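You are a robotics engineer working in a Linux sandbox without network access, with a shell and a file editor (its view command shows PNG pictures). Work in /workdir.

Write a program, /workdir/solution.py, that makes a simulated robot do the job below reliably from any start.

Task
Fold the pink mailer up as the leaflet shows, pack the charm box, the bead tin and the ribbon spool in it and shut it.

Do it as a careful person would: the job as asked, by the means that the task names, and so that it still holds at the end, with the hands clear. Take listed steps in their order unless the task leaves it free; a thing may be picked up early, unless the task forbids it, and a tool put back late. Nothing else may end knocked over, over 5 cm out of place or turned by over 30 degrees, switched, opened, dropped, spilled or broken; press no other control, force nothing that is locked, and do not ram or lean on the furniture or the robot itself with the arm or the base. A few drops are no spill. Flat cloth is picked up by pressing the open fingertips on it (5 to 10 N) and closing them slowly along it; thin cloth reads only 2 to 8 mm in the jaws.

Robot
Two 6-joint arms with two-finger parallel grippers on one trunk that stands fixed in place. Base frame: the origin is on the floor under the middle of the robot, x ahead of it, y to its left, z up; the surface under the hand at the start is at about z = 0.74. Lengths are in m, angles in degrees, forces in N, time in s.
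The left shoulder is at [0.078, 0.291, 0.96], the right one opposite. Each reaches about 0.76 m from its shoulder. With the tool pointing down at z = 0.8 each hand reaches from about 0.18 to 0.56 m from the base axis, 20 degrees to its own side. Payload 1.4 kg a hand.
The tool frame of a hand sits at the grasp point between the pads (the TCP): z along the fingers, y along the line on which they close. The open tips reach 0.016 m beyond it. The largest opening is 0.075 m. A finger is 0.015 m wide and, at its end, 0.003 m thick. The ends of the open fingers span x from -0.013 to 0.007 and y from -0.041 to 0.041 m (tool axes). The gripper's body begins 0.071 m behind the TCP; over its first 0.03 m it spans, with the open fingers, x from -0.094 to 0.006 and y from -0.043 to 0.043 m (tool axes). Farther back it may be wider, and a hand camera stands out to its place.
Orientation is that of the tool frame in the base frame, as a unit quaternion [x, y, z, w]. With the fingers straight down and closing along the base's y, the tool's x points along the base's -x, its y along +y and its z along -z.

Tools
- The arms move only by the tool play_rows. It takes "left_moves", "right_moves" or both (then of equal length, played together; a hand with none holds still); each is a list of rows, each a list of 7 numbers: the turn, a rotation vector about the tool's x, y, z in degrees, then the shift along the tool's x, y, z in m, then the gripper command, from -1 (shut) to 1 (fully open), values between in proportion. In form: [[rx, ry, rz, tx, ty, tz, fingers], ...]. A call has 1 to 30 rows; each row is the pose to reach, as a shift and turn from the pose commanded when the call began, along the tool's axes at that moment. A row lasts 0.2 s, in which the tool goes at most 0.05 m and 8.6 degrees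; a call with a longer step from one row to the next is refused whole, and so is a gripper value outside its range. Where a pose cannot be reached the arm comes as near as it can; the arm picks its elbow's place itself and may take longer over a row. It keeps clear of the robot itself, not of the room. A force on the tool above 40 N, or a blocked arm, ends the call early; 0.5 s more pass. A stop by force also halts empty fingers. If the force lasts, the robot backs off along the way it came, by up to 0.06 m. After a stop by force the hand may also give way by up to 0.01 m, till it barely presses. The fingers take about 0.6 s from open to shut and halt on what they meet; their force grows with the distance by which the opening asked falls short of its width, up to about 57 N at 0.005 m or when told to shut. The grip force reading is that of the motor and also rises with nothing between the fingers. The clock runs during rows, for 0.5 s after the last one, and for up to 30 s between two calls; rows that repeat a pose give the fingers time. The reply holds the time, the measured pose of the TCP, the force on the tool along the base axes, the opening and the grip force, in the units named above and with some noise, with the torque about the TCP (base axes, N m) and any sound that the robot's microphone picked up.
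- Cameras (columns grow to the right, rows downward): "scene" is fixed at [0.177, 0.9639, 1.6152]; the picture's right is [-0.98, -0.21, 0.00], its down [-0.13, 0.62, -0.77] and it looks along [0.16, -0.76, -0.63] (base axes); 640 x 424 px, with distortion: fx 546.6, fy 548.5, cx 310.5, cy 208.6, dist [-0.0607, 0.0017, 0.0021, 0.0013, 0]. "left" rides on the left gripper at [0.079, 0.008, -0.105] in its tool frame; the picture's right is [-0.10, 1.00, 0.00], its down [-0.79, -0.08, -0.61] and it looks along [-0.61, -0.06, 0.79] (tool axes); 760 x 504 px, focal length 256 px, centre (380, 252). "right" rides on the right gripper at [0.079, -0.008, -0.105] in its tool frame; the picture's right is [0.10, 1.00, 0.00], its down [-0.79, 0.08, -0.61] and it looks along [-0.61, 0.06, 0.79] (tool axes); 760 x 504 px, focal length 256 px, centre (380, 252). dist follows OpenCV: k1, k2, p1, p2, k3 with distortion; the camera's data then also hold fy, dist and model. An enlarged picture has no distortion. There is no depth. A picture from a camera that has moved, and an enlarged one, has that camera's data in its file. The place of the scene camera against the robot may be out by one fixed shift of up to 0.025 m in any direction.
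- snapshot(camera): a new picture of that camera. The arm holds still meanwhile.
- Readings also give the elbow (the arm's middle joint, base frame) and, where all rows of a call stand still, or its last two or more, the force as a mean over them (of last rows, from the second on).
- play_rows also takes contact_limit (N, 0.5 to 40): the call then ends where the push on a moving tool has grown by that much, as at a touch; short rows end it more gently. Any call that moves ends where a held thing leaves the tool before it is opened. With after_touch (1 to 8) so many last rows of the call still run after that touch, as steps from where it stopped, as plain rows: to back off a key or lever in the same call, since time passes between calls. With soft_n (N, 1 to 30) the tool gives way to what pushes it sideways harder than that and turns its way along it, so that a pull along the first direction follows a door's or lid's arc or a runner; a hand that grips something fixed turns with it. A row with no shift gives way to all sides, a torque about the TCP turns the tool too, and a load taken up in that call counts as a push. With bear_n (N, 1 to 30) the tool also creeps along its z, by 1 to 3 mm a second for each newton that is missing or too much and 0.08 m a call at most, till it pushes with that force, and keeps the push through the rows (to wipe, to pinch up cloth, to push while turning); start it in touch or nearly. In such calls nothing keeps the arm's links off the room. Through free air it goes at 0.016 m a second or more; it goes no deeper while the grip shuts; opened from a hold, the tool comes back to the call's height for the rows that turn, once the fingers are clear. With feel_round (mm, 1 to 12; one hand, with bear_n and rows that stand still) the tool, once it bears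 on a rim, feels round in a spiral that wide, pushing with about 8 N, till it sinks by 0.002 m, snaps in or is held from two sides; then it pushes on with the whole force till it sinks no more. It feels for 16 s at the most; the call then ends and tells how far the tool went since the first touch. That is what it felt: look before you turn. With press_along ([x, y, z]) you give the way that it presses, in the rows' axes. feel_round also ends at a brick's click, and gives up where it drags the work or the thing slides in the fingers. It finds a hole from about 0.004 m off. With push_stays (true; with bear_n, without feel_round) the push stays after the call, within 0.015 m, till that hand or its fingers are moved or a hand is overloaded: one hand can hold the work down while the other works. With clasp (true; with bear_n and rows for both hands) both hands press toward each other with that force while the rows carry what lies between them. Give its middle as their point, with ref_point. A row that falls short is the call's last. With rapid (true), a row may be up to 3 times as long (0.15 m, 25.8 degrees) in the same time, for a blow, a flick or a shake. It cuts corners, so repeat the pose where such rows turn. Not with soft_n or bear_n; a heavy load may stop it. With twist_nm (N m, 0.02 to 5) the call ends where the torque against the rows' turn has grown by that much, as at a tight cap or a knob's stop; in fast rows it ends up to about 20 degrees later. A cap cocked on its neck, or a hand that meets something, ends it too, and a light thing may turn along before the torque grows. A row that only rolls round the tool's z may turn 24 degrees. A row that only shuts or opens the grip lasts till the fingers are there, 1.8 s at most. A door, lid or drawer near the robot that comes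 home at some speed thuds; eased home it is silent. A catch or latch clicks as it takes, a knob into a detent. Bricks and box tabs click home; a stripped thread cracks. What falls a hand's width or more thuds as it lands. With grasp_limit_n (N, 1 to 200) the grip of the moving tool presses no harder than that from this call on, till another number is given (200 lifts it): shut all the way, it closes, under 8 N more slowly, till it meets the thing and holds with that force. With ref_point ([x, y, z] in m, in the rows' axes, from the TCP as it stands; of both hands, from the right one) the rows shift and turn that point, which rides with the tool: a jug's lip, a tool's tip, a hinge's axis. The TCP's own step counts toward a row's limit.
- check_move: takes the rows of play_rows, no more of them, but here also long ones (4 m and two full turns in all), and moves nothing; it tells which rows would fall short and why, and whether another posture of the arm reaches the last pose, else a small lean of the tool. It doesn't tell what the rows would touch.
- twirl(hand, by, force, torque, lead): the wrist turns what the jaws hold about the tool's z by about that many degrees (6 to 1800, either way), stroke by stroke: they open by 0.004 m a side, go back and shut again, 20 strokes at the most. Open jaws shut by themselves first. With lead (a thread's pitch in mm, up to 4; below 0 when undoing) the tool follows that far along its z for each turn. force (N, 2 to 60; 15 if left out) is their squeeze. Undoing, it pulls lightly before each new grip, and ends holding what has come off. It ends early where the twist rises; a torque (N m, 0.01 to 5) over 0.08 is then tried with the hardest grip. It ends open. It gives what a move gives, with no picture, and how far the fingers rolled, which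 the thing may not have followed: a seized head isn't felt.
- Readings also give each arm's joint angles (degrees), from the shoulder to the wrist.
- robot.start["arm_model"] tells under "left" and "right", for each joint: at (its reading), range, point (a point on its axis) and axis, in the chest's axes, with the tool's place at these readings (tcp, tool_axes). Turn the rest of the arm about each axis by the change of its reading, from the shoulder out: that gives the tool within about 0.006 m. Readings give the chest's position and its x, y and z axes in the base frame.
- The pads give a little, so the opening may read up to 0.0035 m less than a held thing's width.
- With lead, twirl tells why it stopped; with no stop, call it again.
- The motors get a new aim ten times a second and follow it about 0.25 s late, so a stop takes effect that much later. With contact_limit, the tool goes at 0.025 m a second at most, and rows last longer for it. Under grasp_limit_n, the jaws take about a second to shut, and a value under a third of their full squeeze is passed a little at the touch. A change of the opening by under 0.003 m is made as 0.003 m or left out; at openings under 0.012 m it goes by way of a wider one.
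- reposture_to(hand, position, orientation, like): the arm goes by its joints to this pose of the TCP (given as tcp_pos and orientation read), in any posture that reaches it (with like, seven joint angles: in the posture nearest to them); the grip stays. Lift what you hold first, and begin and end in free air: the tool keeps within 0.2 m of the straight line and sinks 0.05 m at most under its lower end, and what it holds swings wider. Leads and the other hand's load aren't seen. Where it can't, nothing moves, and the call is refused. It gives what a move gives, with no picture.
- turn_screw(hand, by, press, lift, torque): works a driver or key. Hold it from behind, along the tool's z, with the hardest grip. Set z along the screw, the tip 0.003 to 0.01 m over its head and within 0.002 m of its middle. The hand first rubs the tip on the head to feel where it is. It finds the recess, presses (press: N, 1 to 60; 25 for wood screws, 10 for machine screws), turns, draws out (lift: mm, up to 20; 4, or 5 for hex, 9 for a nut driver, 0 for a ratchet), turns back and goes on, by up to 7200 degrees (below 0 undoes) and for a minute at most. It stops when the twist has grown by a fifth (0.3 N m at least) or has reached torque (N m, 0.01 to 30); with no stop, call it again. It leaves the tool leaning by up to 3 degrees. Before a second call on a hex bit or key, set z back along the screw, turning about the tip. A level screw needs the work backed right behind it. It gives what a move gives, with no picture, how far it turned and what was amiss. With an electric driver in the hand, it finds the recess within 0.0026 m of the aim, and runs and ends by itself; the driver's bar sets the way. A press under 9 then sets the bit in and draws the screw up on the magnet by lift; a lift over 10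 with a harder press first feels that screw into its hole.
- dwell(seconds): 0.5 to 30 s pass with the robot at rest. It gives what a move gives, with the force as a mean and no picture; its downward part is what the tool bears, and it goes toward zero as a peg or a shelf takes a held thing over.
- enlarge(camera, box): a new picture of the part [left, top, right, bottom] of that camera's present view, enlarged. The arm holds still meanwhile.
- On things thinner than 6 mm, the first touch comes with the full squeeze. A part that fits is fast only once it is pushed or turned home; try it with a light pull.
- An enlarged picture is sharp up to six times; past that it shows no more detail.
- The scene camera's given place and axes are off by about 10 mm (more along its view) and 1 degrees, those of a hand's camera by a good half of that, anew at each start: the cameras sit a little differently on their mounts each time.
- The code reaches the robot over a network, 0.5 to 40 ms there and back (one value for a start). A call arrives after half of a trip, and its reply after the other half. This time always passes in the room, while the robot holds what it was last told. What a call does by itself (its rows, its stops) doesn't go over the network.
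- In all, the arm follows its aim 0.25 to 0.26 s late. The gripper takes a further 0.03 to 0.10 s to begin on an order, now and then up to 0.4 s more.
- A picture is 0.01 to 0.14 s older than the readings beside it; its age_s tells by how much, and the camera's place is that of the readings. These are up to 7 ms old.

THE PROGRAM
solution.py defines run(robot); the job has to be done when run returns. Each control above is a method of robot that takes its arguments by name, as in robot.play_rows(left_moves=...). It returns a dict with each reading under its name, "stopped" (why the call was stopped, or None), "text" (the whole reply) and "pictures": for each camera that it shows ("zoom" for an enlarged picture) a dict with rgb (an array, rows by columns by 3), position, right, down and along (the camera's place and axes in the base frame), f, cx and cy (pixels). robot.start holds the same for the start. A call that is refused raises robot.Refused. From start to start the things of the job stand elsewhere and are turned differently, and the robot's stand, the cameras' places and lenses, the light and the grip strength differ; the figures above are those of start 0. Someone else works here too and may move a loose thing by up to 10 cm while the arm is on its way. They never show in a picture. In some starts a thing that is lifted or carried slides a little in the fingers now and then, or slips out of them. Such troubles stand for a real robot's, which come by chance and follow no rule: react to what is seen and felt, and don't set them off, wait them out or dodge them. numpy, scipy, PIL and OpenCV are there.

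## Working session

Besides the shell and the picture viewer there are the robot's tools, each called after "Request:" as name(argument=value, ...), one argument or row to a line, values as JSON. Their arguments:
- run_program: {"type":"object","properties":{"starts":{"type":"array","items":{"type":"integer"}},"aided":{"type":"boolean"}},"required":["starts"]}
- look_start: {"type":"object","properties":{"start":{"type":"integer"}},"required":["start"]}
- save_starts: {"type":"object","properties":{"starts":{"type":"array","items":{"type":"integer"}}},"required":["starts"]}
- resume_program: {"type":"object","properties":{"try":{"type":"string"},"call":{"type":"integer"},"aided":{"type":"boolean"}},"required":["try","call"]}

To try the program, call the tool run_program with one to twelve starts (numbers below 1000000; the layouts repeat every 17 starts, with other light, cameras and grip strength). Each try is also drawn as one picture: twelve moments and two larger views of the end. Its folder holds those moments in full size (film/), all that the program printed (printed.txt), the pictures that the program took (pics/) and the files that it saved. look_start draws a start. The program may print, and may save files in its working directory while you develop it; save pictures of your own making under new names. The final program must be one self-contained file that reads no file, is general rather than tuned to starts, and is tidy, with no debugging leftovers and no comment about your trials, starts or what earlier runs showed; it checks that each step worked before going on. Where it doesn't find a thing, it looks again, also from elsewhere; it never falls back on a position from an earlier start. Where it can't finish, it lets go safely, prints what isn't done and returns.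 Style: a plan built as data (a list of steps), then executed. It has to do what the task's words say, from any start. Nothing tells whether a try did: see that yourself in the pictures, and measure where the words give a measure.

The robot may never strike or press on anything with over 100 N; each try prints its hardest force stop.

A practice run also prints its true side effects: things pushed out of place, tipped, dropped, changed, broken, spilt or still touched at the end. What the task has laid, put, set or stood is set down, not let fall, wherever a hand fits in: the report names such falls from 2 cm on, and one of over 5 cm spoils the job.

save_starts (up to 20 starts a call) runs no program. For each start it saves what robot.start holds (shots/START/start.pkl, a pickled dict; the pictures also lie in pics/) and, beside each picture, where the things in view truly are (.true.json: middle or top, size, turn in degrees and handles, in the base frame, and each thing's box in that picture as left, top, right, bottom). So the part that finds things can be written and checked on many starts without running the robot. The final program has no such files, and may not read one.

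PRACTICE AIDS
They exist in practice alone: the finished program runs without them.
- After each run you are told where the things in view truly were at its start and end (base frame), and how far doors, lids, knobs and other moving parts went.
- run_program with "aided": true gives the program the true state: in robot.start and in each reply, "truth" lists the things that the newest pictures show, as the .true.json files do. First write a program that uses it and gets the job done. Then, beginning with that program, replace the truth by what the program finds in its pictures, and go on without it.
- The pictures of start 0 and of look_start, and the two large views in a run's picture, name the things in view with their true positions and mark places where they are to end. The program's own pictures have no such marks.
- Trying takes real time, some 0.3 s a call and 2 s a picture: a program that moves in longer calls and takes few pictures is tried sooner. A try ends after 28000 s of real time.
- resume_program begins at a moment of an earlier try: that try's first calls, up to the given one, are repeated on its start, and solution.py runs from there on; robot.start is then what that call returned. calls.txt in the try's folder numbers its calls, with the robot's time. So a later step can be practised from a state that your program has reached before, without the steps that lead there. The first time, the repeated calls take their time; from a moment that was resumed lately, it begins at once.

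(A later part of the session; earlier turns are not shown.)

```bash
cd /workdir; L=runs/083_start14/log.txt; sed -n '/== slide the blank between the hands #1/,/== pry/p' $L | cut -c1-250; grep -B3 -A1 "! 241" $L | cut -c1-200;  sed -n '/== roll the right/,/== roll the left/p' $L | cut -c1-200; sed -n '/== pack the bead tin #1/,/== pack the bead tin #2/p' $L | cut -c1-400; echo; sed -n '/== pry the front of the blank up #1/,/#2/p' runs/083_start4/log.txt | cut -c1-400
```

```text
== slide the blank between the hands #1 call 106 t=88
108 slide:40         l[-1 202 85] e[0 3 -2] f[0.3 0.3 -1.4] w0.0 r[191 -111 82] e[-1 1 1] f[0.1 -0 -0] w0.0 |0,0,0 t0 
111 slide:43         l[-1 202 14] e[0 3 -1] f[-0.1 0.3 0.2] w0.0 r[189 -112 11] e[1 2 2] f[0.1 0 2.2] w0.0 |0,0,0 t0 
    ! 113 stopped in row 2 (left hand): the force on the tool passed its limit at 40 N (the readings are from after the stop); the commanded pose is now the measured one
113 slide:44         l[-4 203 2] e[0 0 0] f[0 0 0] w0.0 r[188 -112 3] e[0 0 0] f[0 0 0] w0.0 |0,0,0 t0 
Trouble in the step 'slide the blank between the hands': stopped in row 2 (left hand): the force on the tool passed its limit at 40 N (the readings are from after the stop); the commanded pose is now the measured one
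115 work_through:77  l[-4 203 2] e[0 0 0] f[-0.1 -0 0.3] w0.0 |0,0,0 t0 
117 work_through:77  l[-8 203 110] e[3 0 3] f[0.1 -0.2 1.6] w0.0 |0,0,0 t0 
119 work_through:77  r[188 -111 3] e[0 0 0] f[-0 0 -0.2] w0.0 |0,0,0 t0 
121 work_through:77  r[187 -111 112] e[1 0 1] f[0 -0 1] w0.0 |0,0,0 t0 
123 work_through:77  l[-103 68 275] e[-1 -1 -1] f[0.2 -0.1 -0.4] w0.0 r[85 -137 234] e[2 1 1] f[0.1 -0.5 1.9] w0.0 |0,-0,-0 t0 
  seen (0.283,-0.113,-36.7) 
== slide the blank between the hands #2 call 125 t=103
127 slide:40         l[-2 203 81] e[1 2 2] f[-0.1 0.1 1.6] w0.0 r[190 -111 83] e[0 1 0] f[-0 0.1 0.9] w0.0 |0,0,0 t0 
130 slide:43         l[-2 204 11] e[2 1 2] f[-0.1 0 1.4] w0.0 r[189 -112 13] e[1 2 0] f[0.1 -0 1.6] w0.0 |0,0,0 t0 
132 slide:44         l[-5 204 1] e[4 1 2] f[0.1 0 -3.2] w0.0 r[189 -111 2] e[1 1 1] f[0.1 -0 -2.7] w0.0 |0,0,0 t0 
134 slide:45         l[94 194 3] e[-4 -4 0] f[1.1 -0.8 -4.4] w0.0 r[323 -83 4] e[15 2 -1] f[3.9 0.7 -6.5] w0.0 |107,-2,6 t0 
136 slide:47         l[91 194 82] e[-2 -5 1] f[-0.3 -0.6 0.1] w0.0 r[336 -79 80] e[2 -2 3] f[-0 -0.3 1.1] w0.0 |107,-3,6 t0 
138 work_through:77  l[-91 87 272] e[-3 -1 2] f[-0.4 0.1 0.4] w0.0 r[39 -162 239] e[1 -1 1] f[-0.2 -0.9 2.2] w0.0 |18,2,-2 t0 
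  seen (0.368,-0.180,-30.4) 
== pry the front of the blank up #1 call 140 t=120
235 fold_back:131    r[198 -104 145] e[1 1 2] f[0.7 -0.7 1.2] w40.3 |0,0,0 t0 
237 fold_back:131    r[156 -67 102] e[3 2 2] f[1.2 -1.1 1.6] w40.3 |-0,-0,0 t0 
239 fold_back:131    r[156 -67 102] e[3 2 2] f[1.2 -0.9 1.5] w2.1 |0,0,0 t0 
    ! 241 the left forearm leant on something, up to 6 N
241 fold_back:133    r[-5 -69 115] e[-2 4 1] f[-0.8 1.7 -16.2] w2.3 |-1,-0,-1 t0 BW=138 LBE=-3 RBE=-3 LID=-37
== roll the right side wall over and lock it #1 call 408 t=441
410 fold_side:228    l[112 152 134] e[-3 -2 1] f[0 -0.7 0.2] w40.0 r[-100 -247 213] e[-1 -1 1] f[0.1 0.1 1.4] w40.3 |-1,-0,-0 t0 
413 fold_side:228    l[97 72 106] e[-1 -2 3] f[-0.2 0.2 0] w40.0 |-1,-0,-0 t0 
415 fold_side:228    l[97 72 107] e[-1 -1 2] f[0 -0.1 -0.2] w2.3 |2,-2,1 t0 BW=78
417 fold_side:229    l[97 72 104] e[-1 -1 6] f[-0.1 0.2 -7.5] w2.3 |1,-1,0 t0 
419 fold_side:231    l[74 73 109] e[0 -3 6] f[-0 -0.2 -8.1] w2.3 |3,-2,1 t0 BW=91
421 fold_side:234    r[-51 -136 239] e[1 -1 0] f[-0.7 -0.9 3.2] w40.3 |3,-2,1 t0 
  seen (0.365,-0.197,5.6) BW=92 LBE=101 FW=87 LFE=98 RBE=101 LID=-20 RFE=98
424 raise_side:250   r[2 -248 31] e[-2 -1 -1] f[-0.4 -0.4 0.7] w0.0 |-0,-0,-0 t0 
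426 raise_side:251   l[71 80 136] e[1 -1 8] f[-0.1 -0.1 1.8] w2.3 |-0,2,0 t10 BW=82
428 raise_side:252   r[-2 -210 6] e[2 0 1] f[-0.3 0.6 0.2] w0.0 |-0,3,0 t10 
430 raise_side:253   l[74 74 113] e[-2 -3 2] f[0.1 -1.4 -1] w2.3 |1,2,0 t0 BW=90 ROW=7 RIW=3 RWT=3
432 raise_side:254   l[73 75 109] e[-1 -4 6] f[0 -1 -8.5] w2.3 |1,2,0 t0 
434 raise_side:257   r[0 -105 101] e[0 0 -1] f[-0.6 1 -0.1] w0.0 |1,2,0 t0 ROW=82 RIW=5 RWT=6
436 roll_side:268    r[5 -119 81] e[2 -7 -2] f[-0.3 0.3 -0.3] w34.0 |1,2,0 t0 ROW=83 RIW=4 RWT=4
438 roll_side:270    r[1 -97 78] e[5 -7 0] f[-0.5 3.5 -1.8] w33.8 |1,2,-0 t0 ROW=91 RIW=11 RWT=18
440 roll_side:270    r[2 -90 72] e[5 -6 1] f[-0.3 3.1 -4.1] w34.0 |1,2,-0 t0 RWT=40
442 roll_side:270    r[1 -84 60] e[6 -6 5] f[-1.4 1.3 -4.2] w34.3 |1,2,-0 t0 RWT=74
444 roll_side:270    r[0 -84 52] e[7 -5 5] f[-0.9 0.9 -7.9] w34.3 |1,2,-0 t0 RWT=93
446 roll_side:270    r[-1 -79 63] e[7 -6 3] f[-0.2 0.4 -1] w34.0 |1,2,-0 t0 RIW=6 RWT=78
448 roll_side:272    r[-1 -70 64] e[1 -2 2] f[-1 1.1 0.1] w46.0 |1,2,-0 t0 RWT=84
450 roll_side:272    r[-1 -70 42] e[2 -2 2] f[-0.4 1.2 -3.3] w46.0 |1,2,-0 t0 RIW=29 RWT=94 RFE=96
452 roll_side:272    r[-2 -73 27] e[2 -2 3] f[-0.6 0.7 -2.5] w38.4 |1,2,-0 t0 RBE=96 RIW=44 RWT=99 RFE=94
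454 roll_side:272    r[-4 -74 12] e[4 -1 4] f[-0.7 -0.1 0.5] w38.2 |1,2,-0 t0 RIW=53
456 roll_side:272    r[-4 -77 12] e[4 -1 4] f[-0.8 -0 3.8] w33.6 |1,2,-0 t0 RBE=94 RIW=57
    ! 458 stopped in row 3 (right hand): the held thing left the tool; the commanded pose is now the measured one
460 latch_side:277   r[-4 -80 12] e[4 -1 4] f[-0.9 -0.1 3.8] w27.6 |0,3,-0 t0 ROW=89 RBE=90 RIW=65 RWT=97 RFE=90
462 latch_side:277   r[-4 -81 12] e[4 -2 5] f[-1.1 -0.3 4.4] w23.9 |0,3,-0 t0 RIW=78 RWT=87
    ! 464 stopped in row 3 (right hand): the held thing left the tool; the commanded pose is now the measured one
466 latch_side:277   r[-5 -86 13] e[5 0 5] f[-0.6 0.1 3.6] w18.4 |2,2,0 t0 RIW=108 RWT=70
468 latch_side:277   r[-3 -87 17] e[4 -1 2] f[-0.4 -0.1 2] w12.4 |2,2,0 t0 
470 latch_side:277   r[-4 -88 17] e[4 -2 2] f[0.1 -0.1 1.1] w10.1 |2,2,-0 t0 RIW=110
473 latch_side:280   r[-4 -89 15] e[4 -2 -1] f[1.5 -0.2 -8.5] w10.1 |2,2,-0 t0 
475 latch_side:280   r[-5 -88 11] e[5 -2 3] f[-0.7 -0.3 -5.6] w10.1 |2,2,-0 t0 
477 latch_side:280   r[-6 -88 8] e[6 -2 6] f[-1.5 -0.2 -7.4] w10.1 |2,2,-0 t0 
479 latch_side:283   r[-4 -88 7] e[-1 0 0] f[-0.6 -0 1.3] w10.1 |2,2,-0 t0 
481 latch_side:284   r[-6 -88 6] e[0 -1 2] f[-0.7 -0.2 2.4] w40.0 |2,2,-0 t0 
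483 latch_side:285   r[6 -87 88] e[1 -1 0] f[0.2 -0.3 -0.3] w40.0 |2,2,-0 t0 
485 fold_side:240    l[73 74 112] e[-4 -2 1] f[0 -1.2 -0.5] w2.3 |2,2,-0 t0 
487 fold_side:240    l[72 72 112] e[-2 0 1] f[0.1 -0.1 -0.1] w40.3 |2,2,-0 t0 
489 fold_side:240    l[77 165 142] e[4 1 4] f[0.1 1.5 2.1] w40.3 |2,2,-0 t0 
491 work_through:77  l[-21 147 271] e[-1 -1 4] f[0.2 -0.1 0.4] w40.3 r[-53 -133 240] e[1 -1 0] f[0.1 -0.2 0.6] w40.0 |1,2,-0 t0 
  seen (0.366,-0.196,5.4) BW=91 LBE=101 FW=87 LFE=98 ROW=90 RBE=90 LID=-19 RIW=110 RWT=69 RFE=90
== roll the left side wall over and lock it #1 call 493 t=505
== pack the bead tin #1 call 633 t=613
635 look_for:16      l[-53 149 242] e[1 1 -1] f[0.3 -0.2 -1.3] w74.7 |1,0,0 t0 
   bead tin [0.36, 0.162, 0.752] -98.0 0 in box [-6 205 4]
638 take:29          l[-9 207 62] e[2 -2 -2] f[0.9 -0.6 -2.2] w74.7 |-0,0,0 t0 
   bead tin [0.312, 0.173, 0.752] -103.0 0 in box [-56 205 4]
641 take:29          l[-55 209 62] e[-1 -4 -2] f[0.7 -0.6 -2] w74.7 |-0,0,0 t0 
   bead tin [0.291, 0.178, 0.752] -104.0 0 in box [-77 206 4]
644 take:29          l[-77 210 63] e[0 -4 -2] f[0.6 -0.7 -2.1] w74.7 |0,0,0 t0 
   bead tin [0.291, 0.178, 0.752] -104.0 0 in box [-77 206 4]
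646 take:36          l[-77 210 63] e[0 -4 -2] f[0.6 -0.7 -2.1] w74.7 |0,0,0 t0 
Trouble in the step 'pack the bead tin': left hand would fall short: row 3, 4, 5 (row 3: the arm would meet the robot's body; short by 0.01 m and 0.0 degrees; no clear posture reaches the last pose from here; it does with the tool turned by [-9.0, 11.0, -3.0] degrees about the base axes)
648 work_through:77  l[-79 213 65] e[2 -2 -2] f[0.7 -0.6 -2.2] w74.7 |0,0,0 t0 
650 work_through:77  l[-79 213 65] e[1 -2 -2] f[0.7 -0.6 -2.2] w74.7 |0,0,0 t0 
652 work_through:77  l[-97 210 173] e[1 -4 -3] f[0.9 -0.7 -2.5] w74.7 |1,0,0 t0 
654 work_through:77  l[-63 121 275] e[0 0 -1] f[1.1 -0.8 -1.4] w74.7 r[-11 -160 281] e[2 -2 -3] f[0.2 -0.3 0.3] w39.8 |0,-0,-0 t0 
  seen (0.332,-0.038,-12.3) BW=90 LOW=90 LBE=90 FW=88 LWT=80 LFE=90 ROW=90 RBE=90 LID=-19 LIW=99 RIW=109 RWT=70 RFE=90
== pack the bead tin #2 call 656 t=628

== pry the front of the blank up #1 call 121 t=104
123 pin_back_wall:52 r[102 -17 71] e[3 2 2] f[0.1 -0 1] w0.0 l[-333 476 214] e[-1 -1 0] f[-0 -0.3 0] w0.0 |-0,0,0 t0 
126 pin_back_wall:53 r[106 -15 13] e[-2 0 -2] f[0.5 0.3 -1.9] w0.0 |-0,0,0 t0 
128 pin_back_wall:54 r[102 -17 3] e[3 2 0] f[0.5 0.3 -3.6] w0.0 |-0,0,0 t0 
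130 pin_back_wall:55 r[99 -18 -1] e[6 3 4] f[0.2 0.1 -20.1] w0.0 |-0,0,0 t0 
132 pry:70           l[-111 56 106] e[-1 -1 0] f[0 0.1 0.2] w50.3 |-0,0,0 t0 
134 pry:71           l[-104 54 11] e[1 1 -3] f[0 -0 -0.4] w50.3 |-0,-0,0 t0 
136 pry:72           l[-104 54 3] e[1 1 -1] f[0.1 0 -2.1] w50.3 |-0,-0,0 t0 
138 pry:73           l[-97 56 4] e[1 -1 -1] f[2.7 -0.1 -1.7] w50.5 |-0,0,0 t0 
140 pry:74           l[-96 58 3] e[-1 -3 -1] f[7 -0.4 -3.6] w50.9 |-0,0,0 t0 
141 pry:76           l[-96 58 3] e[-1 -3 -1] f[7 -0.4 -3.6] w50.9 |-0,0,0 t0 
Trouble in the step 'pry the front of the blank up': left hand would fall short: row 11, 12 (row 11: the arm would meet the other arm; short by 0.008 m and 1.0 degrees; no clear posture reaches the last pose from here; it does with the tool turned by [-7.0, -12.0, 4.0] degrees about the base axes)
143 work_through:77  l[-99 55 3] e[3 3 0] f[0.5 0.2 -0.4] w50.3 |-0,0,0 t0 
145 work_through:77  l[-91 54 6] e[-5 5 -3] f[-0.6 0.4 -0.1] w70.3 |-0,0,0 t0 
147 work_through:77  l[-105 77 107] e[3 -1 3] f[-0.1 -0 0.8] w70.5 |-0,0,0 t0 
149 work_through:77  r[101 -18 2] e[-6 -1 -4] f[-0.3 -0 -1.6] w0.0 |-0,0,0 t0 
151 work_through:77  r[92 -29 107] e[0 -1 0] f[0.2 0.3 -1] w0.0 |-0,-0,0 t0 
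153 work_through:77  l[-91 89 283] e[1 1 2] f[-0.4 0.2 0.6] w70.5 r[28 -167 249] e[1 0 0] f[0.3 0.2 -0.2] w0.0 |-0,-0,0 t0 
  seen (0.373,-0.244,-25.6) 
== pry the front of the blank up #2 call 155 t=133
```

```bash
cd /workdir; sed -n '/== roll the right/,/== roll the left/p' runs/083_start8/log.txt | cut -c1-200 | tail -n 24; sed -n '/== slide the blank between the hands #2/,/== slide the blank between the hands #5/p' runs/083_start8/log.txt | grep -v work_thr| cut -c1-200
```

```text
485 roll_side:270    r[-1 -83 51] e[8 -6 7] f[-1.1 0.1 -6.7] w34.2 |-2,3,-1 t0 RWT=94
487 roll_side:270    r[-1 -80 64] e[7 -6 2] f[0 0.6 -1.4] w34.0 |-2,4,-1 t0 RWT=73 RIW=5
489 roll_side:272    r[-2 -68 65] e[2 -4 1] f[-0.1 1 -2.5] w46.1 |-2,3,-1 t0 RWT=80
491 roll_side:272    r[-3 -68 42] e[3 -4 2] f[-0.6 0.8 -2.6] w46.1 |-2,3,-1 t0 RFE=96 RWT=96 RIW=25
493 roll_side:272    r[-4 -72 26] e[4 -4 4] f[-0.7 0.2 -1.5] w38.2 |-2,3,-1 t0 RFE=94 RWT=99 RIW=44
495 roll_side:272    r[-5 -73 12] e[5 -3 4] f[-0.6 -0.7 0.5] w38.1 |-2,3,-1 t0 RIW=52 RBE=94
497 roll_side:272    r[-5 -75 12] e[5 -3 4] f[-0.9 -0.6 4.5] w32.3 |-1,4,-1 t0 RIW=58
499 latch_side:277   r[-5 -78 13] e[5 -3 3] f[-0.4 -0.7 1.8] w28.2 |-1,4,-1 t0 RFE=90 ROW=89 RWT=83 RIW=80 RBE=90
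501 latch_side:277   r[-5 -80 12] e[5 -3 5] f[-1 -0.8 4.1] w23.5 |-1,4,-1 t0 RWT=86
    ! 503 stopped in row 3 (right hand): the held thing left the tool; the commanded pose is now the measured one
505 latch_side:277   r[-6 -85 14] e[6 -1 4] f[-0.8 -0.2 3.9] w18.4 |-1,3,-1 t0 RWT=70 RIW=109
507 latch_side:277   r[-5 -86 16] e[5 -2 3] f[-0.4 -0.3 2.7] w13.3 |-1,3,-1 t0 
509 latch_side:277   r[-4 -87 16] e[4 -3 3] f[-0.1 -0.6 2] w9.4 |-1,3,-1 t0 
    ! 512 heard: click, click
512 latch_side:280   r[-5 -87 14] e[5 -3 0] f[1 -0.4 -6.8] w9.5 |-1,3,-1 t0 RWT=80 RIW=100
514 latch_side:283   r[-5 -87 14] e[0 0 0] f[-0.1 -0.2 0.5] w9.4 |-1,3,-1 t0 
516 latch_side:284   r[-6 -87 14] e[1 -1 0] f[0.1 -0.3 0.2] w40.5 |-1,3,-1 t0 
518 latch_side:285   r[8 -88 94] e[-1 0 0] f[0.4 -0.2 -1.1] w40.5 |-1,3,-1 t0 
520 fold_side:240    l[76 71 117] e[-2 -1 -3] f[0.4 -1.6 -0.8] w2.2 |-1,3,-0 t0 
522 fold_side:240    l[77 71 114] e[-4 -1 0] f[-0.3 0.1 0.5] w40.1 |-1,3,-0 t0 
524 fold_side:240    l[82 162 144] e[2 2 4] f[0.2 1.7 2.3] w40.1 |-0,3,-1 t0 
526 work_through:77  l[-27 158 280] e[-2 1 2] f[0.4 -1 -0.7] w40.1 r[-58 -132 250] e[0 0 -1] f[0.3 0.3 -0.6] w40.5 |-0,3,-1 t0 
  seen (0.362,-0.193,5.3) LFE=99 FW=88 LBE=101 RFE=90 BW=91 ROW=90 RWT=80 RIW=99 RBE=90 LID=-19
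== roll the left side wall over and lock it #1 call 528 t=547
== slide the blank between the hands #2 call 121 t=105
123 slide:40         l[0 204 84] e[0 1 -1] f[-0.2 -0 -0.1] w0.0 r[188 -113 83] e[2 3 0] f[-0.6 0.1 0.8] w0.0 |0,0,0 t0 
126 slide:43         l[1 205 14] e[-1 0 -1] f[-0 -0.1 -0.3] w0.0 r[190 -112 14] e[0 2 -1] f[0.1 0.1 -0] w0.0 |0,0,0 t0 
128 slide:44         l[-3 208 2] e[3 -3 1] f[0.4 -0.3 -5] w0.0 r[184 -113 3] e[6 3 0] f[1.4 0.2 -6] w0.0 |0,0,0 t0 
130 slide:45         l[49 120 4] e[-5 -1 -1] f[0.7 -2 -5.4] w0.0 r[-25 -244 -1] e[-9 4 4] f[-3.2 -0.4 -1.8] w0.0 |-35,-36,-21 t0 
132 slide:47         l[48 120 84] e[-3 -1 -1] f[-0.3 -0.4 -0.4] w0.0 r[-36 -239 82] e[2 -1 1] f[0 -0.1 1.3] w0.0 |-35,-36,-21 t0 
  seen (0.415,-0.207,-16.8) 
== slide the blank between the hands #3 call 136 t=122
138 slide:40         l[-1 203 82] e[1 2 1] f[0.1 0 0.1] w0.0 r[189 -113 82] e[1 3 1] f[-0.5 -0 1.1] w0.0 |1,-0,0 t0 
141 slide:43         l[1 205 15] e[-1 0 -2] f[0.3 -0.1 -0.9] w0.0 r[189 -112 13] e[1 2 0] f[-0.1 0 0.4] w0.0 |1,-0,0 t0 
143 slide:44         l[-6 206 3] e[6 -1 0] f[1.2 -0.3 -6.1] w0.0 r[183 -113 2] e[7 3 1] f[0.8 0.3 -5.1] w0.0 |-0,-0,0 t0 
145 slide:45         l[-8 204 3] e[2 -2 0] f[-1.2 -0.9 -5.7] w0.0 r[102 -149 -2] e[5 1 5] f[-1.6 -0.6 -2.5] w0.0 |-9,-1,-2 t0 
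147 slide:47         l[-4 203 84] e[-2 -1 -1] f[0 -0.3 -0.6] w0.0 r[106 -149 82] e[1 1 1] f[-0 0.2 1.2] w0.0 |-9,-0,-2 t0 
  seen (0.407,-0.205,-19.0) 
== slide the blank between the hands #4 call 151 t=137
153 slide:40         l[-1 203 83] e[1 2 0] f[-0.1 0.1 0.4] w0.0 r[189 -113 83] e[1 3 0] f[-0.1 0.1 0.4] w0.0 |1,-1,0 t0 
156 slide:43         l[0 205 14] e[0 0 -1] f[-0.4 0.1 0.7] w0.0 r[189 -112 14] e[1 2 -1] f[-0.3 -0 0.6] w0.0 |1,-1,0 t0 
158 slide:44         l[-6 207 3] e[6 -2 0] f[0.8 -0.2 -5.5] w0.0 r[184 -114 2] e[6 3 1] f[0.5 0.2 -4.6] w0.0 |-0,-0,0 t0 
160 slide:45         l[-8 205 3] e[4 -1 0] f[-1.3 -0.5 -5.4] w0.0 r[116 -142 -1] e[12 2 4] f[-0.8 -0.5 -2.5] w0.0 |-8,-1,-2 t0 
162 slide:47         l[-3 205 83] e[-1 -1 0] f[-0.2 -0.2 0] w0.0 r[126 -141 81] e[1 1 2] f[-0.1 0.2 1.4] w0.0 |-8,-1,-2 t0 
  seen (0.399,-0.204,-21.0) 
== slide the blank between the hands #5 call 166 t=151
```

```bash
cd /workdir && ls && wc -l src/*.py dev/*.py && cat src/a_geom.py src/b_arm.py
```

```text
ba0.py
cal0.py
cal1.py
cal2.py
dev
dry.sh
fr.py
geo0.py
lg.sh
mont.py
old
pics
rect0.py
runs
shots
solution.py
src
start0
t_guess.py
   122 src/a_geom.py
   247 src/b_arm.py
    53 src/c_box.py
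    96 src/c_vision.py
   106 src/d_blank.py
    18 src/f_items.py
   219 src/g_bench.py
   290 src/h_fold.py
   114 src/i_pack.py
   105 src/j_shut.py
    81 src/z_plan.py
    72 dev/bot.py
    81 dev/dry.py
   108 dev/dv.py
     5 dev/ed.py
   181 dev/ex.py
    22 dev/fit_body.py
    33 dev/fit_body2.py
    23 dev/fit_body3.py
    42 dev/fit_body4.py
    52 dev/kin.py
    23 dev/layouts.py
    45 dev/pin.py
   134 dev/plan.py
    29 dev/reach.py
    56 dev/vis0.py
  2357 total
from collections import Counter, namedtuple
from itertools import product

import cv2
import numpy as np
from scipy.ndimage import map_coordinates
from scipy.optimize import least_squares
from scipy.spatial.transform import Rotation

SIDES = ("left", "right")
SIGN = {"left": 1, "right": -1}
OTHER = {"left": "right", "right": "left"}
TABLE = 0.740
X, Y, Z = np.eye(3)


class Trouble(Exception):
    """A step did not come out as it should."""


# ---------------------------------------------------------------- geometry

def unit(v):
    v = np.asarray(v, float)
    return v / np.linalg.norm(v)


def sin(degrees):
    return np.sin(np.radians(degrees))


def cos(degrees):
    return np.cos(np.radians(degrees))


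def blend(x, xs, rows):
    """Rows given at xs, interpolated at x."""
    return np.array([np.interp(x, xs, column) for column in np.transpose(rows)])


def pose(R=None, p=(0, 0, 0)):
    T = np.eye(4)
    if R is not None:
        T[:3, :3] = R
    T[:3, 3] = p
    return T


def inv(T):
    return pose(T[:3, :3].T, -T[:3, :3].T @ T[:3, 3])


def app(T, points):
    return np.asarray(points, float) @ T[:3, :3].T + T[:3, 3]


def app_each(poses, point):
    return (np.asarray(poses) @ np.r_[point, 1])[:, :3]


def rot(axis, degrees):
    x, y, z = unit(axis)
    K = np.array([[0, -z, y], [z, 0, -x], [-y, x, 0]])
    return np.eye(3) + sin(degrees) * K + (1 - cos(degrees)) * K @ K


def about(point, axis, degrees):
    R = rot(axis, degrees)
    return pose(R, point - R @ np.asarray(point, float))


def rotvec(R):
    return Rotation.from_matrix(R).as_rotvec()


def nudge(v):
    """The pose of a turn v[:3] (degrees) and a shift v[3:] (mm)."""
    return pose(Rotation.from_rotvec(v[:3], degrees=True).as_matrix(), np.asarray(v[3:]) / 1000)


def frame(z, x):
    """Axes with the given z, and an x as near the given one as may be."""
    z, x = unit(z), np.asarray(x, float)
    x = unit(x - z * (x @ z))
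    return np.column_stack([x, np.cross(z, x), z])


def between(A, B, t):
    turn = Rotation.from_rotvec(t * rotvec(A[:3, :3].T @ B[:3, :3])).as_matrix()
    return pose(A[:3, :3] @ turn, A[:3, 3] + t * (B[:3, 3] - A[:3, 3]))


def apart(A, B):
    """Distance and angle between two poses."""
    return np.linalg.norm(A[:3, 3] - B[:3, 3]), np.degrees(np.linalg.norm(rotvec(A[:3, :3].T @ B[:3, :3])))


def shifted(T, by):
    return pose(None, by) @ T


def back(T, distance):
    return T @ pose(None, (0, 0, -distance))


def bearing(v):
    return np.degrees(np.arctan2(v[1], v[0]))


def on_table(x, y, yaw):
    return pose(rot(Z, yaw), (x, y, TABLE))


def heading(T):
    return bearing(T[:, 0])


def downward(p, yaw=0.0, pitch=0.0, roll=0.0):
    """A tool pose with the fingers down, then leant forward (pitch) and to the left (roll), and turned."""
    return pose(rot(Z, yaw) @ rot(Y, -pitch) @ rot(X, roll) @ frame(-Z, -X), p)


# ---------------------------------------------------------------- arms

JOINTS = [0, 1, 3, 4, 5, 6]
WRIST = (-0.044, 0, -0.167)                                 # places in the tool's axes
TIP = (0, 0, 0.016)
BULGES = [(0.084, 0, -0.118), (-0.078, 0, -0.085), WRIST]
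PLATE = (0.175, 0.86)                                       # x and z of the upper front edge of the plate under the arms
JOINT_LAG = np.array([0.2, 0.75, 0.55, 0.45, 0.45, 0.38])   # degrees by which friction holds each joint back
STIFFNESS = np.array([80, 80, 80, 10, 10, 10])              # N m per radian
MOST_GIVE = (0.114, 18.5)                                   # with more than this (m, degrees) an arm counts as blocked
BACKLASH = np.array([0.16, 0.03, 0.0, 0.0, 0.0, 0.05])      # degrees by which each link trails its motor
# Expected spread of what is calibrated: camera mount, arm base, joint zeros, sag per N m.
SPREAD = np.array([0.8, 0.8, 0.8, 8, 8, 14, 0.3, 0.3, 0.3, 5, 5, 3, 1, 1, 1.5, 2, 1.5, 1, 0.1, 0.15, 0.4, 0.4])


class Arm:
    """Kinematics of one arm, with the difference between where it reads and where it truly is."""

    def __init__(self, start, side):
        model = start["arm_model"][side]
        chest = pose(None, (0, 0, start["chest position"][2]))
        self.side = side
        self.rest = np.array(model["at"])[JOINTS]
        self.limits = np.array(model["range"])[JOINTS]
        self.points = app(chest, np.array(model["point"])[JOINTS])
        self.axes = np.array([unit(a) for a in np.array(model["axis"])[JOINTS]])
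        self.tool = pose(frame(model["tool_axes"][2], model["tool_axes"][0]), app(chest, model["tcp"]))
        self.command = self.reading(start)
        picture = Picture(start["pictures"][side])
        self.given_mount, self.focal, self.centre = inv(self.command) @ picture.pose, picture.focal, picture.centre
        self.q = self.wanted = self.solve(self.command, self.rest)[0]
        self.lead = np.zeros(6)
        self.push = np.zeros(3)
        self.trailing = np.zeros(6)
        self.opening = start[side + "_gripper_width"]
        self.calibrate(np.zeros(len(SPREAD)))

    def calibrate(self, values):
        self.values = values
        self.mount = self.given_mount @ nudge(values[:6])
        self.base = pose(None, self.points[0]) @ nudge(values[6:12]) @ pose(None, -self.points[0])
        self.zeros = values[12:18]
        self.sag = np.r_[0, values[18:22], 0]

    def reading(self, reply):
        return pose(Rotation.from_quat(reply[self.side + "_orientation"]).as_matrix(), reply[self.side + "_tcp_pos"])

    def chain(self, q):
        """The tool's pose, and a point and the direction of each joint's axis."""
        T, points, axes = np.eye(4), [], []
        for point, axis, turn in zip(self.points, self.axes, q - self.rest):
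            points.append(app(T, point))
            axes.append(T[:3, :3] @ axis)
            T = T @ about(point, axis, turn)
        return T @ self.tool, np.array(points), np.array(axes)

    def solve(self, T, q):
        """Joint angles near q that read as the pose T, and by how much they miss it."""
        q = np.array(q, float)
        for _ in range(30):
            now, points, axes = self.chain(q)
            miss = np.r_[T[:3, 3] - now[:3, 3], 0.2 * rotvec(T[:3, :3] @ now[:3, :3].T)]
            if np.linalg.norm(miss) < 2e-5:
                break
            J = np.vstack([np.cross(axes, now[:3, 3] - points).T, 0.2 * axes.T])
            step = np.linalg.solve(J.T @ J + 1e-5 * np.eye(6), J.T @ miss)
            q += np.degrees(step * min(1, 0.4 / np.abs(step).max()))
            q[2] = np.clip(q[2], 1, 178)
        return q, np.linalg.norm(miss)

    def weight(self, q):
        """The torque that the links' weight puts on each joint."""
        T, points, axes = self.chain(q)
        middles = np.vstack([(points[1:4] + points[2:5]) / 2, app(T, [(-0.044, 0, -0.15), (-0.035, 0, -0.085)])])
        pull = np.outer([1.4, 1.0, 0.45, 0.4, 0.7], -9.8 * Z)
        torques = np.einsum("jlk,jk->jl", np.cross(middles[None] - points[:, None], pull[None]), axes)
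        return (torques * np.triu(np.ones((6, 5)), -1)).sum(1)

    def true_pose(self, q, trailing=0.0, weight=None):
        weight = self.weight(q) if weight is None else weight
        return self.base @ self.chain(q + self.zeros + self.sag * weight - BACKLASH * trailing)[0]

    def joints_for(self, T, near):
        """The readings at which the tool truly has the pose T, and the degrees left to the nearest joint stop."""
        q, miss = self.solve(inv(self.base) @ T, near + self.zeros)
        q = q - self.zeros - self.sag * self.weight(q)
        room = np.minimum(q - self.limits[:, 0], self.limits[:, 1] - q)
        room[2] -= 15
        return q, (room.min() if miss < 1e-3 else -90.0)

    def give(self, q, force):
        """The degrees by which the joints give way when the fingertips push with this force."""
        T, points, axes = self.chain(q)
        return np.degrees(np.cross(axes, app(T, TIP) - points) @ force / STIFFNESS)

    def felt(self):
        """The force with which the fingertips push, as the joints' give tells it."""
        T, points, axes = self.chain(self.q)
        levers = np.cross(axes, app(T, TIP) - points) / (STIFFNESS * JOINT_LAG)[:, None]
        return self.push + np.linalg.lstsq(levers, np.radians(self.wanted - self.q) / JOINT_LAG, rcond=None)[0]

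    def posture(self, T):
        swivel = bearing(app(T, WRIST) - self.points[0]) * self.axes[0, 2]
        return self.joints_for(T, np.array([swivel, 30, 100, 50, 90, 0]))

    def room(self, T):
        """The degrees left to the nearest joint stop, or the millimetres between the hand and the robot's own plate."""
        x, _, z = app(T, BULGES).T
        return min(self.posture(T)[1], 1000 * np.hypot(np.maximum(x - PLATE[0], 0), np.maximum(z - PLATE[1], 0)).min() - 20)

    def swing(self, goals):
        """Poses on the way to each goal in turn along which the joints turn evenly."""
        path, q = [], self.wanted
        for goal in goals:
            before, q = q, self.posture(goal)[0]
            count = int(np.abs(q - before).max() / 12) + 1
            path += [self.true_pose(before + (q - before) * k / count) for k in range(1, count)] + [goal]
        return path

    @property
    def pose(self):
        return self.true_pose(self.q, self.trailing)

    @property
    def aim(self):
        return self.true_pose(self.wanted)


class Rig:
    """The robot, moved in true poses of the tools."""

    def __init__(self, robot):
        self.robot = robot
        self.reply = robot.start
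        self.clicks = 0
        self.arms = {side: Arm(robot.start, side) for side in SIDES}

    def call(self, name, **arguments):
        reply = getattr(self.robot, name)(**arguments)
        if "clock" in reply:
            self.reply = reply
            self.clicks += sum(line.count("click") for line in reply["text"].splitlines() if line.startswith("heard"))
            for arm in self.arms.values():
                arm.q = arm.solve(arm.reading(reply), np.array(reply[arm.side + "_joint angles"])[JOINTS])[0]
        return reply

    def width(self, side):
        return self.reply[side + "_gripper_width"]

    def plan_rows(self, arm, path, pushes, step):
        """For each row on the way through the poses of path: joints wanted, their lead, the push and the command."""
        rows, last, q, lead, pushed, command = [], arm.aim, arm.wanted, arm.lead, arm.push, arm.command
        for goal, push in zip(path, np.broadcast_to(pushes, (len(path), 3))):
            distance, angle = apart(last, goal)
            change = np.linalg.norm(push - pushed)
            count = int(np.ceil(max((distance + 0.002 * change) / step, (angle + change) / min(6.0, 400 * step), 1e-3)))
            for t in np.arange(1, count + 1) / count:
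                new, room = arm.joints_for(between(last, goal, t), q)
                if room < -6:
                    raise Trouble(f"the {arm.side} hand cannot reach {np.round(goal[:3, 3], 3)}")
                force = pushed + t * (push - pushed)
                lead = np.clip(lead + 2 * (new - q), -JOINT_LAG, JOINT_LAG)
                q = new
                force = force / max(1, *np.divide(apart(arm.chain(q)[0], arm.chain(q + arm.give(q, force))[0]), MOST_GIVE))
                before, command = command, arm.chain(q + lead + arm.give(q, force))[0]
                parts = int(max(np.divide(apart(before, command), (0.045, 8)))) + 1
                rows += [(q, lead, force, between(before, command, (k + 1) / parts)) for k in range(parts)]
            last, pushed = goal, push
        return rows

    def move(self, paths, pushes=None, step=0.03, opening=None, linger=0, carrying=False, **options):
        """Take the hands along their paths (side: poses), pushing as told (side: forces). The other keeps on as it is."""
        plans = {side: [(arm.wanted, arm.lead, arm.push, arm.command)] for side, arm in self.arms.items()}
        for side, path in paths.items():
            plans[side] = self.plan_rows(self.arms[side], np.reshape(path, (-1, 4, 4)), (pushes or {}).get(side, 0.0), step)
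            if opening is not None:
                self.arms[side].opening = opening
        count = max(map(len, plans.values())) + linger
        for plan in plans.values():
            plan += plan[-1:] * (count - len(plan))
        for first in range(0, count, 30):
            parts = {side: plan[first:first + 30] for side, plan in plans.items()}
            for _ in range(3):
                stopped = self.play(parts, options)
                if not stopped:
                    break
                if carrying or "left the tool" not in stopped:
                    raise Trouble(stopped)
                parts = self.rest_of(parts)

    def play(self, parts, options):
        moves = {side + "_moves": self.as_rows(self.arms[side], part) for side, part in parts.items()}
        check = self.call("check_move", **moves)["text"]
        if "fall short" in check:
            raise Trouble(check)
        stopped = self.call("play_rows", **moves, **options)["stopped"]
        for side, part in parts.items():
            self.note_command(self.arms[side], part, stopped)
        return stopped

    def rest_of(self, parts):
        """The rows that are left after a stop, led up to from the present commands."""
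        misses = [[np.dot(apart(self.arms[side].chain(row[0])[0], self.arms[side].command), (1, 0.002)) for row in part]
                  for side, part in parts.items()]
        first, rest = np.sum(misses, axis=0).argmin(), {}
        for side, part in parts.items():
            *state, command = part[first]
            lead_in = [(*state, between(self.arms[side].command, command, t)) for t in (0.25, 0.5, 0.75)]
            rest[side] = (lead_in + part[first:])[-30:]
        return rest

    @staticmethod
    def as_rows(arm, part):
        fingers = float(np.clip(arm.opening / 0.0375 - 1, -1, 1))
        steps = [inv(arm.command) @ row[-1] for row in part]
        return [[*np.degrees(rotvec(T[:3, :3])).tolist(), *T[:3, 3].tolist(), fingers] for T in steps]

    def note_command(self, arm, part, stopped):
        """After a stop the robot takes the measured pose for its command."""
        if stopped:
            arm.wanted, arm.lead, arm.push, arm.command = arm.q, np.zeros(6), np.zeros(3), arm.reading(self.reply)
        else:
            arm.wanted, arm.lead, arm.push, arm.command = part[-1]
        arm.trailing = arm.lead / JOINT_LAG

    def go(self, side, path, push=0.0, **options):
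        self.move({side: path}, {side: push}, **options)

    def travel(self, side, goals, **options):
        self.go(side, self.arms[side].swing(np.reshape(goals, (-1, 4, 4))), **options)

    def fingers(self, side, opening, **options):
        arm = self.arms[side]
        self.go(side, arm.aim, arm.push, opening=opening, linger=2, **options)
        return self.width(side)

    def look(self, side, box=None):
        """A picture from a hand's camera, with the calibrated pose of that camera."""
        if box is None:
            picture = Picture(self.call("snapshot", camera=side)["pictures"][side])
        else:
            picture = Picture(self.call("enlarge", camera=side, box=box)["pictures"]["zoom"])
        arm = self.arms[side]
        picture.pose = arm.pose @ arm.mount
        return picture
```

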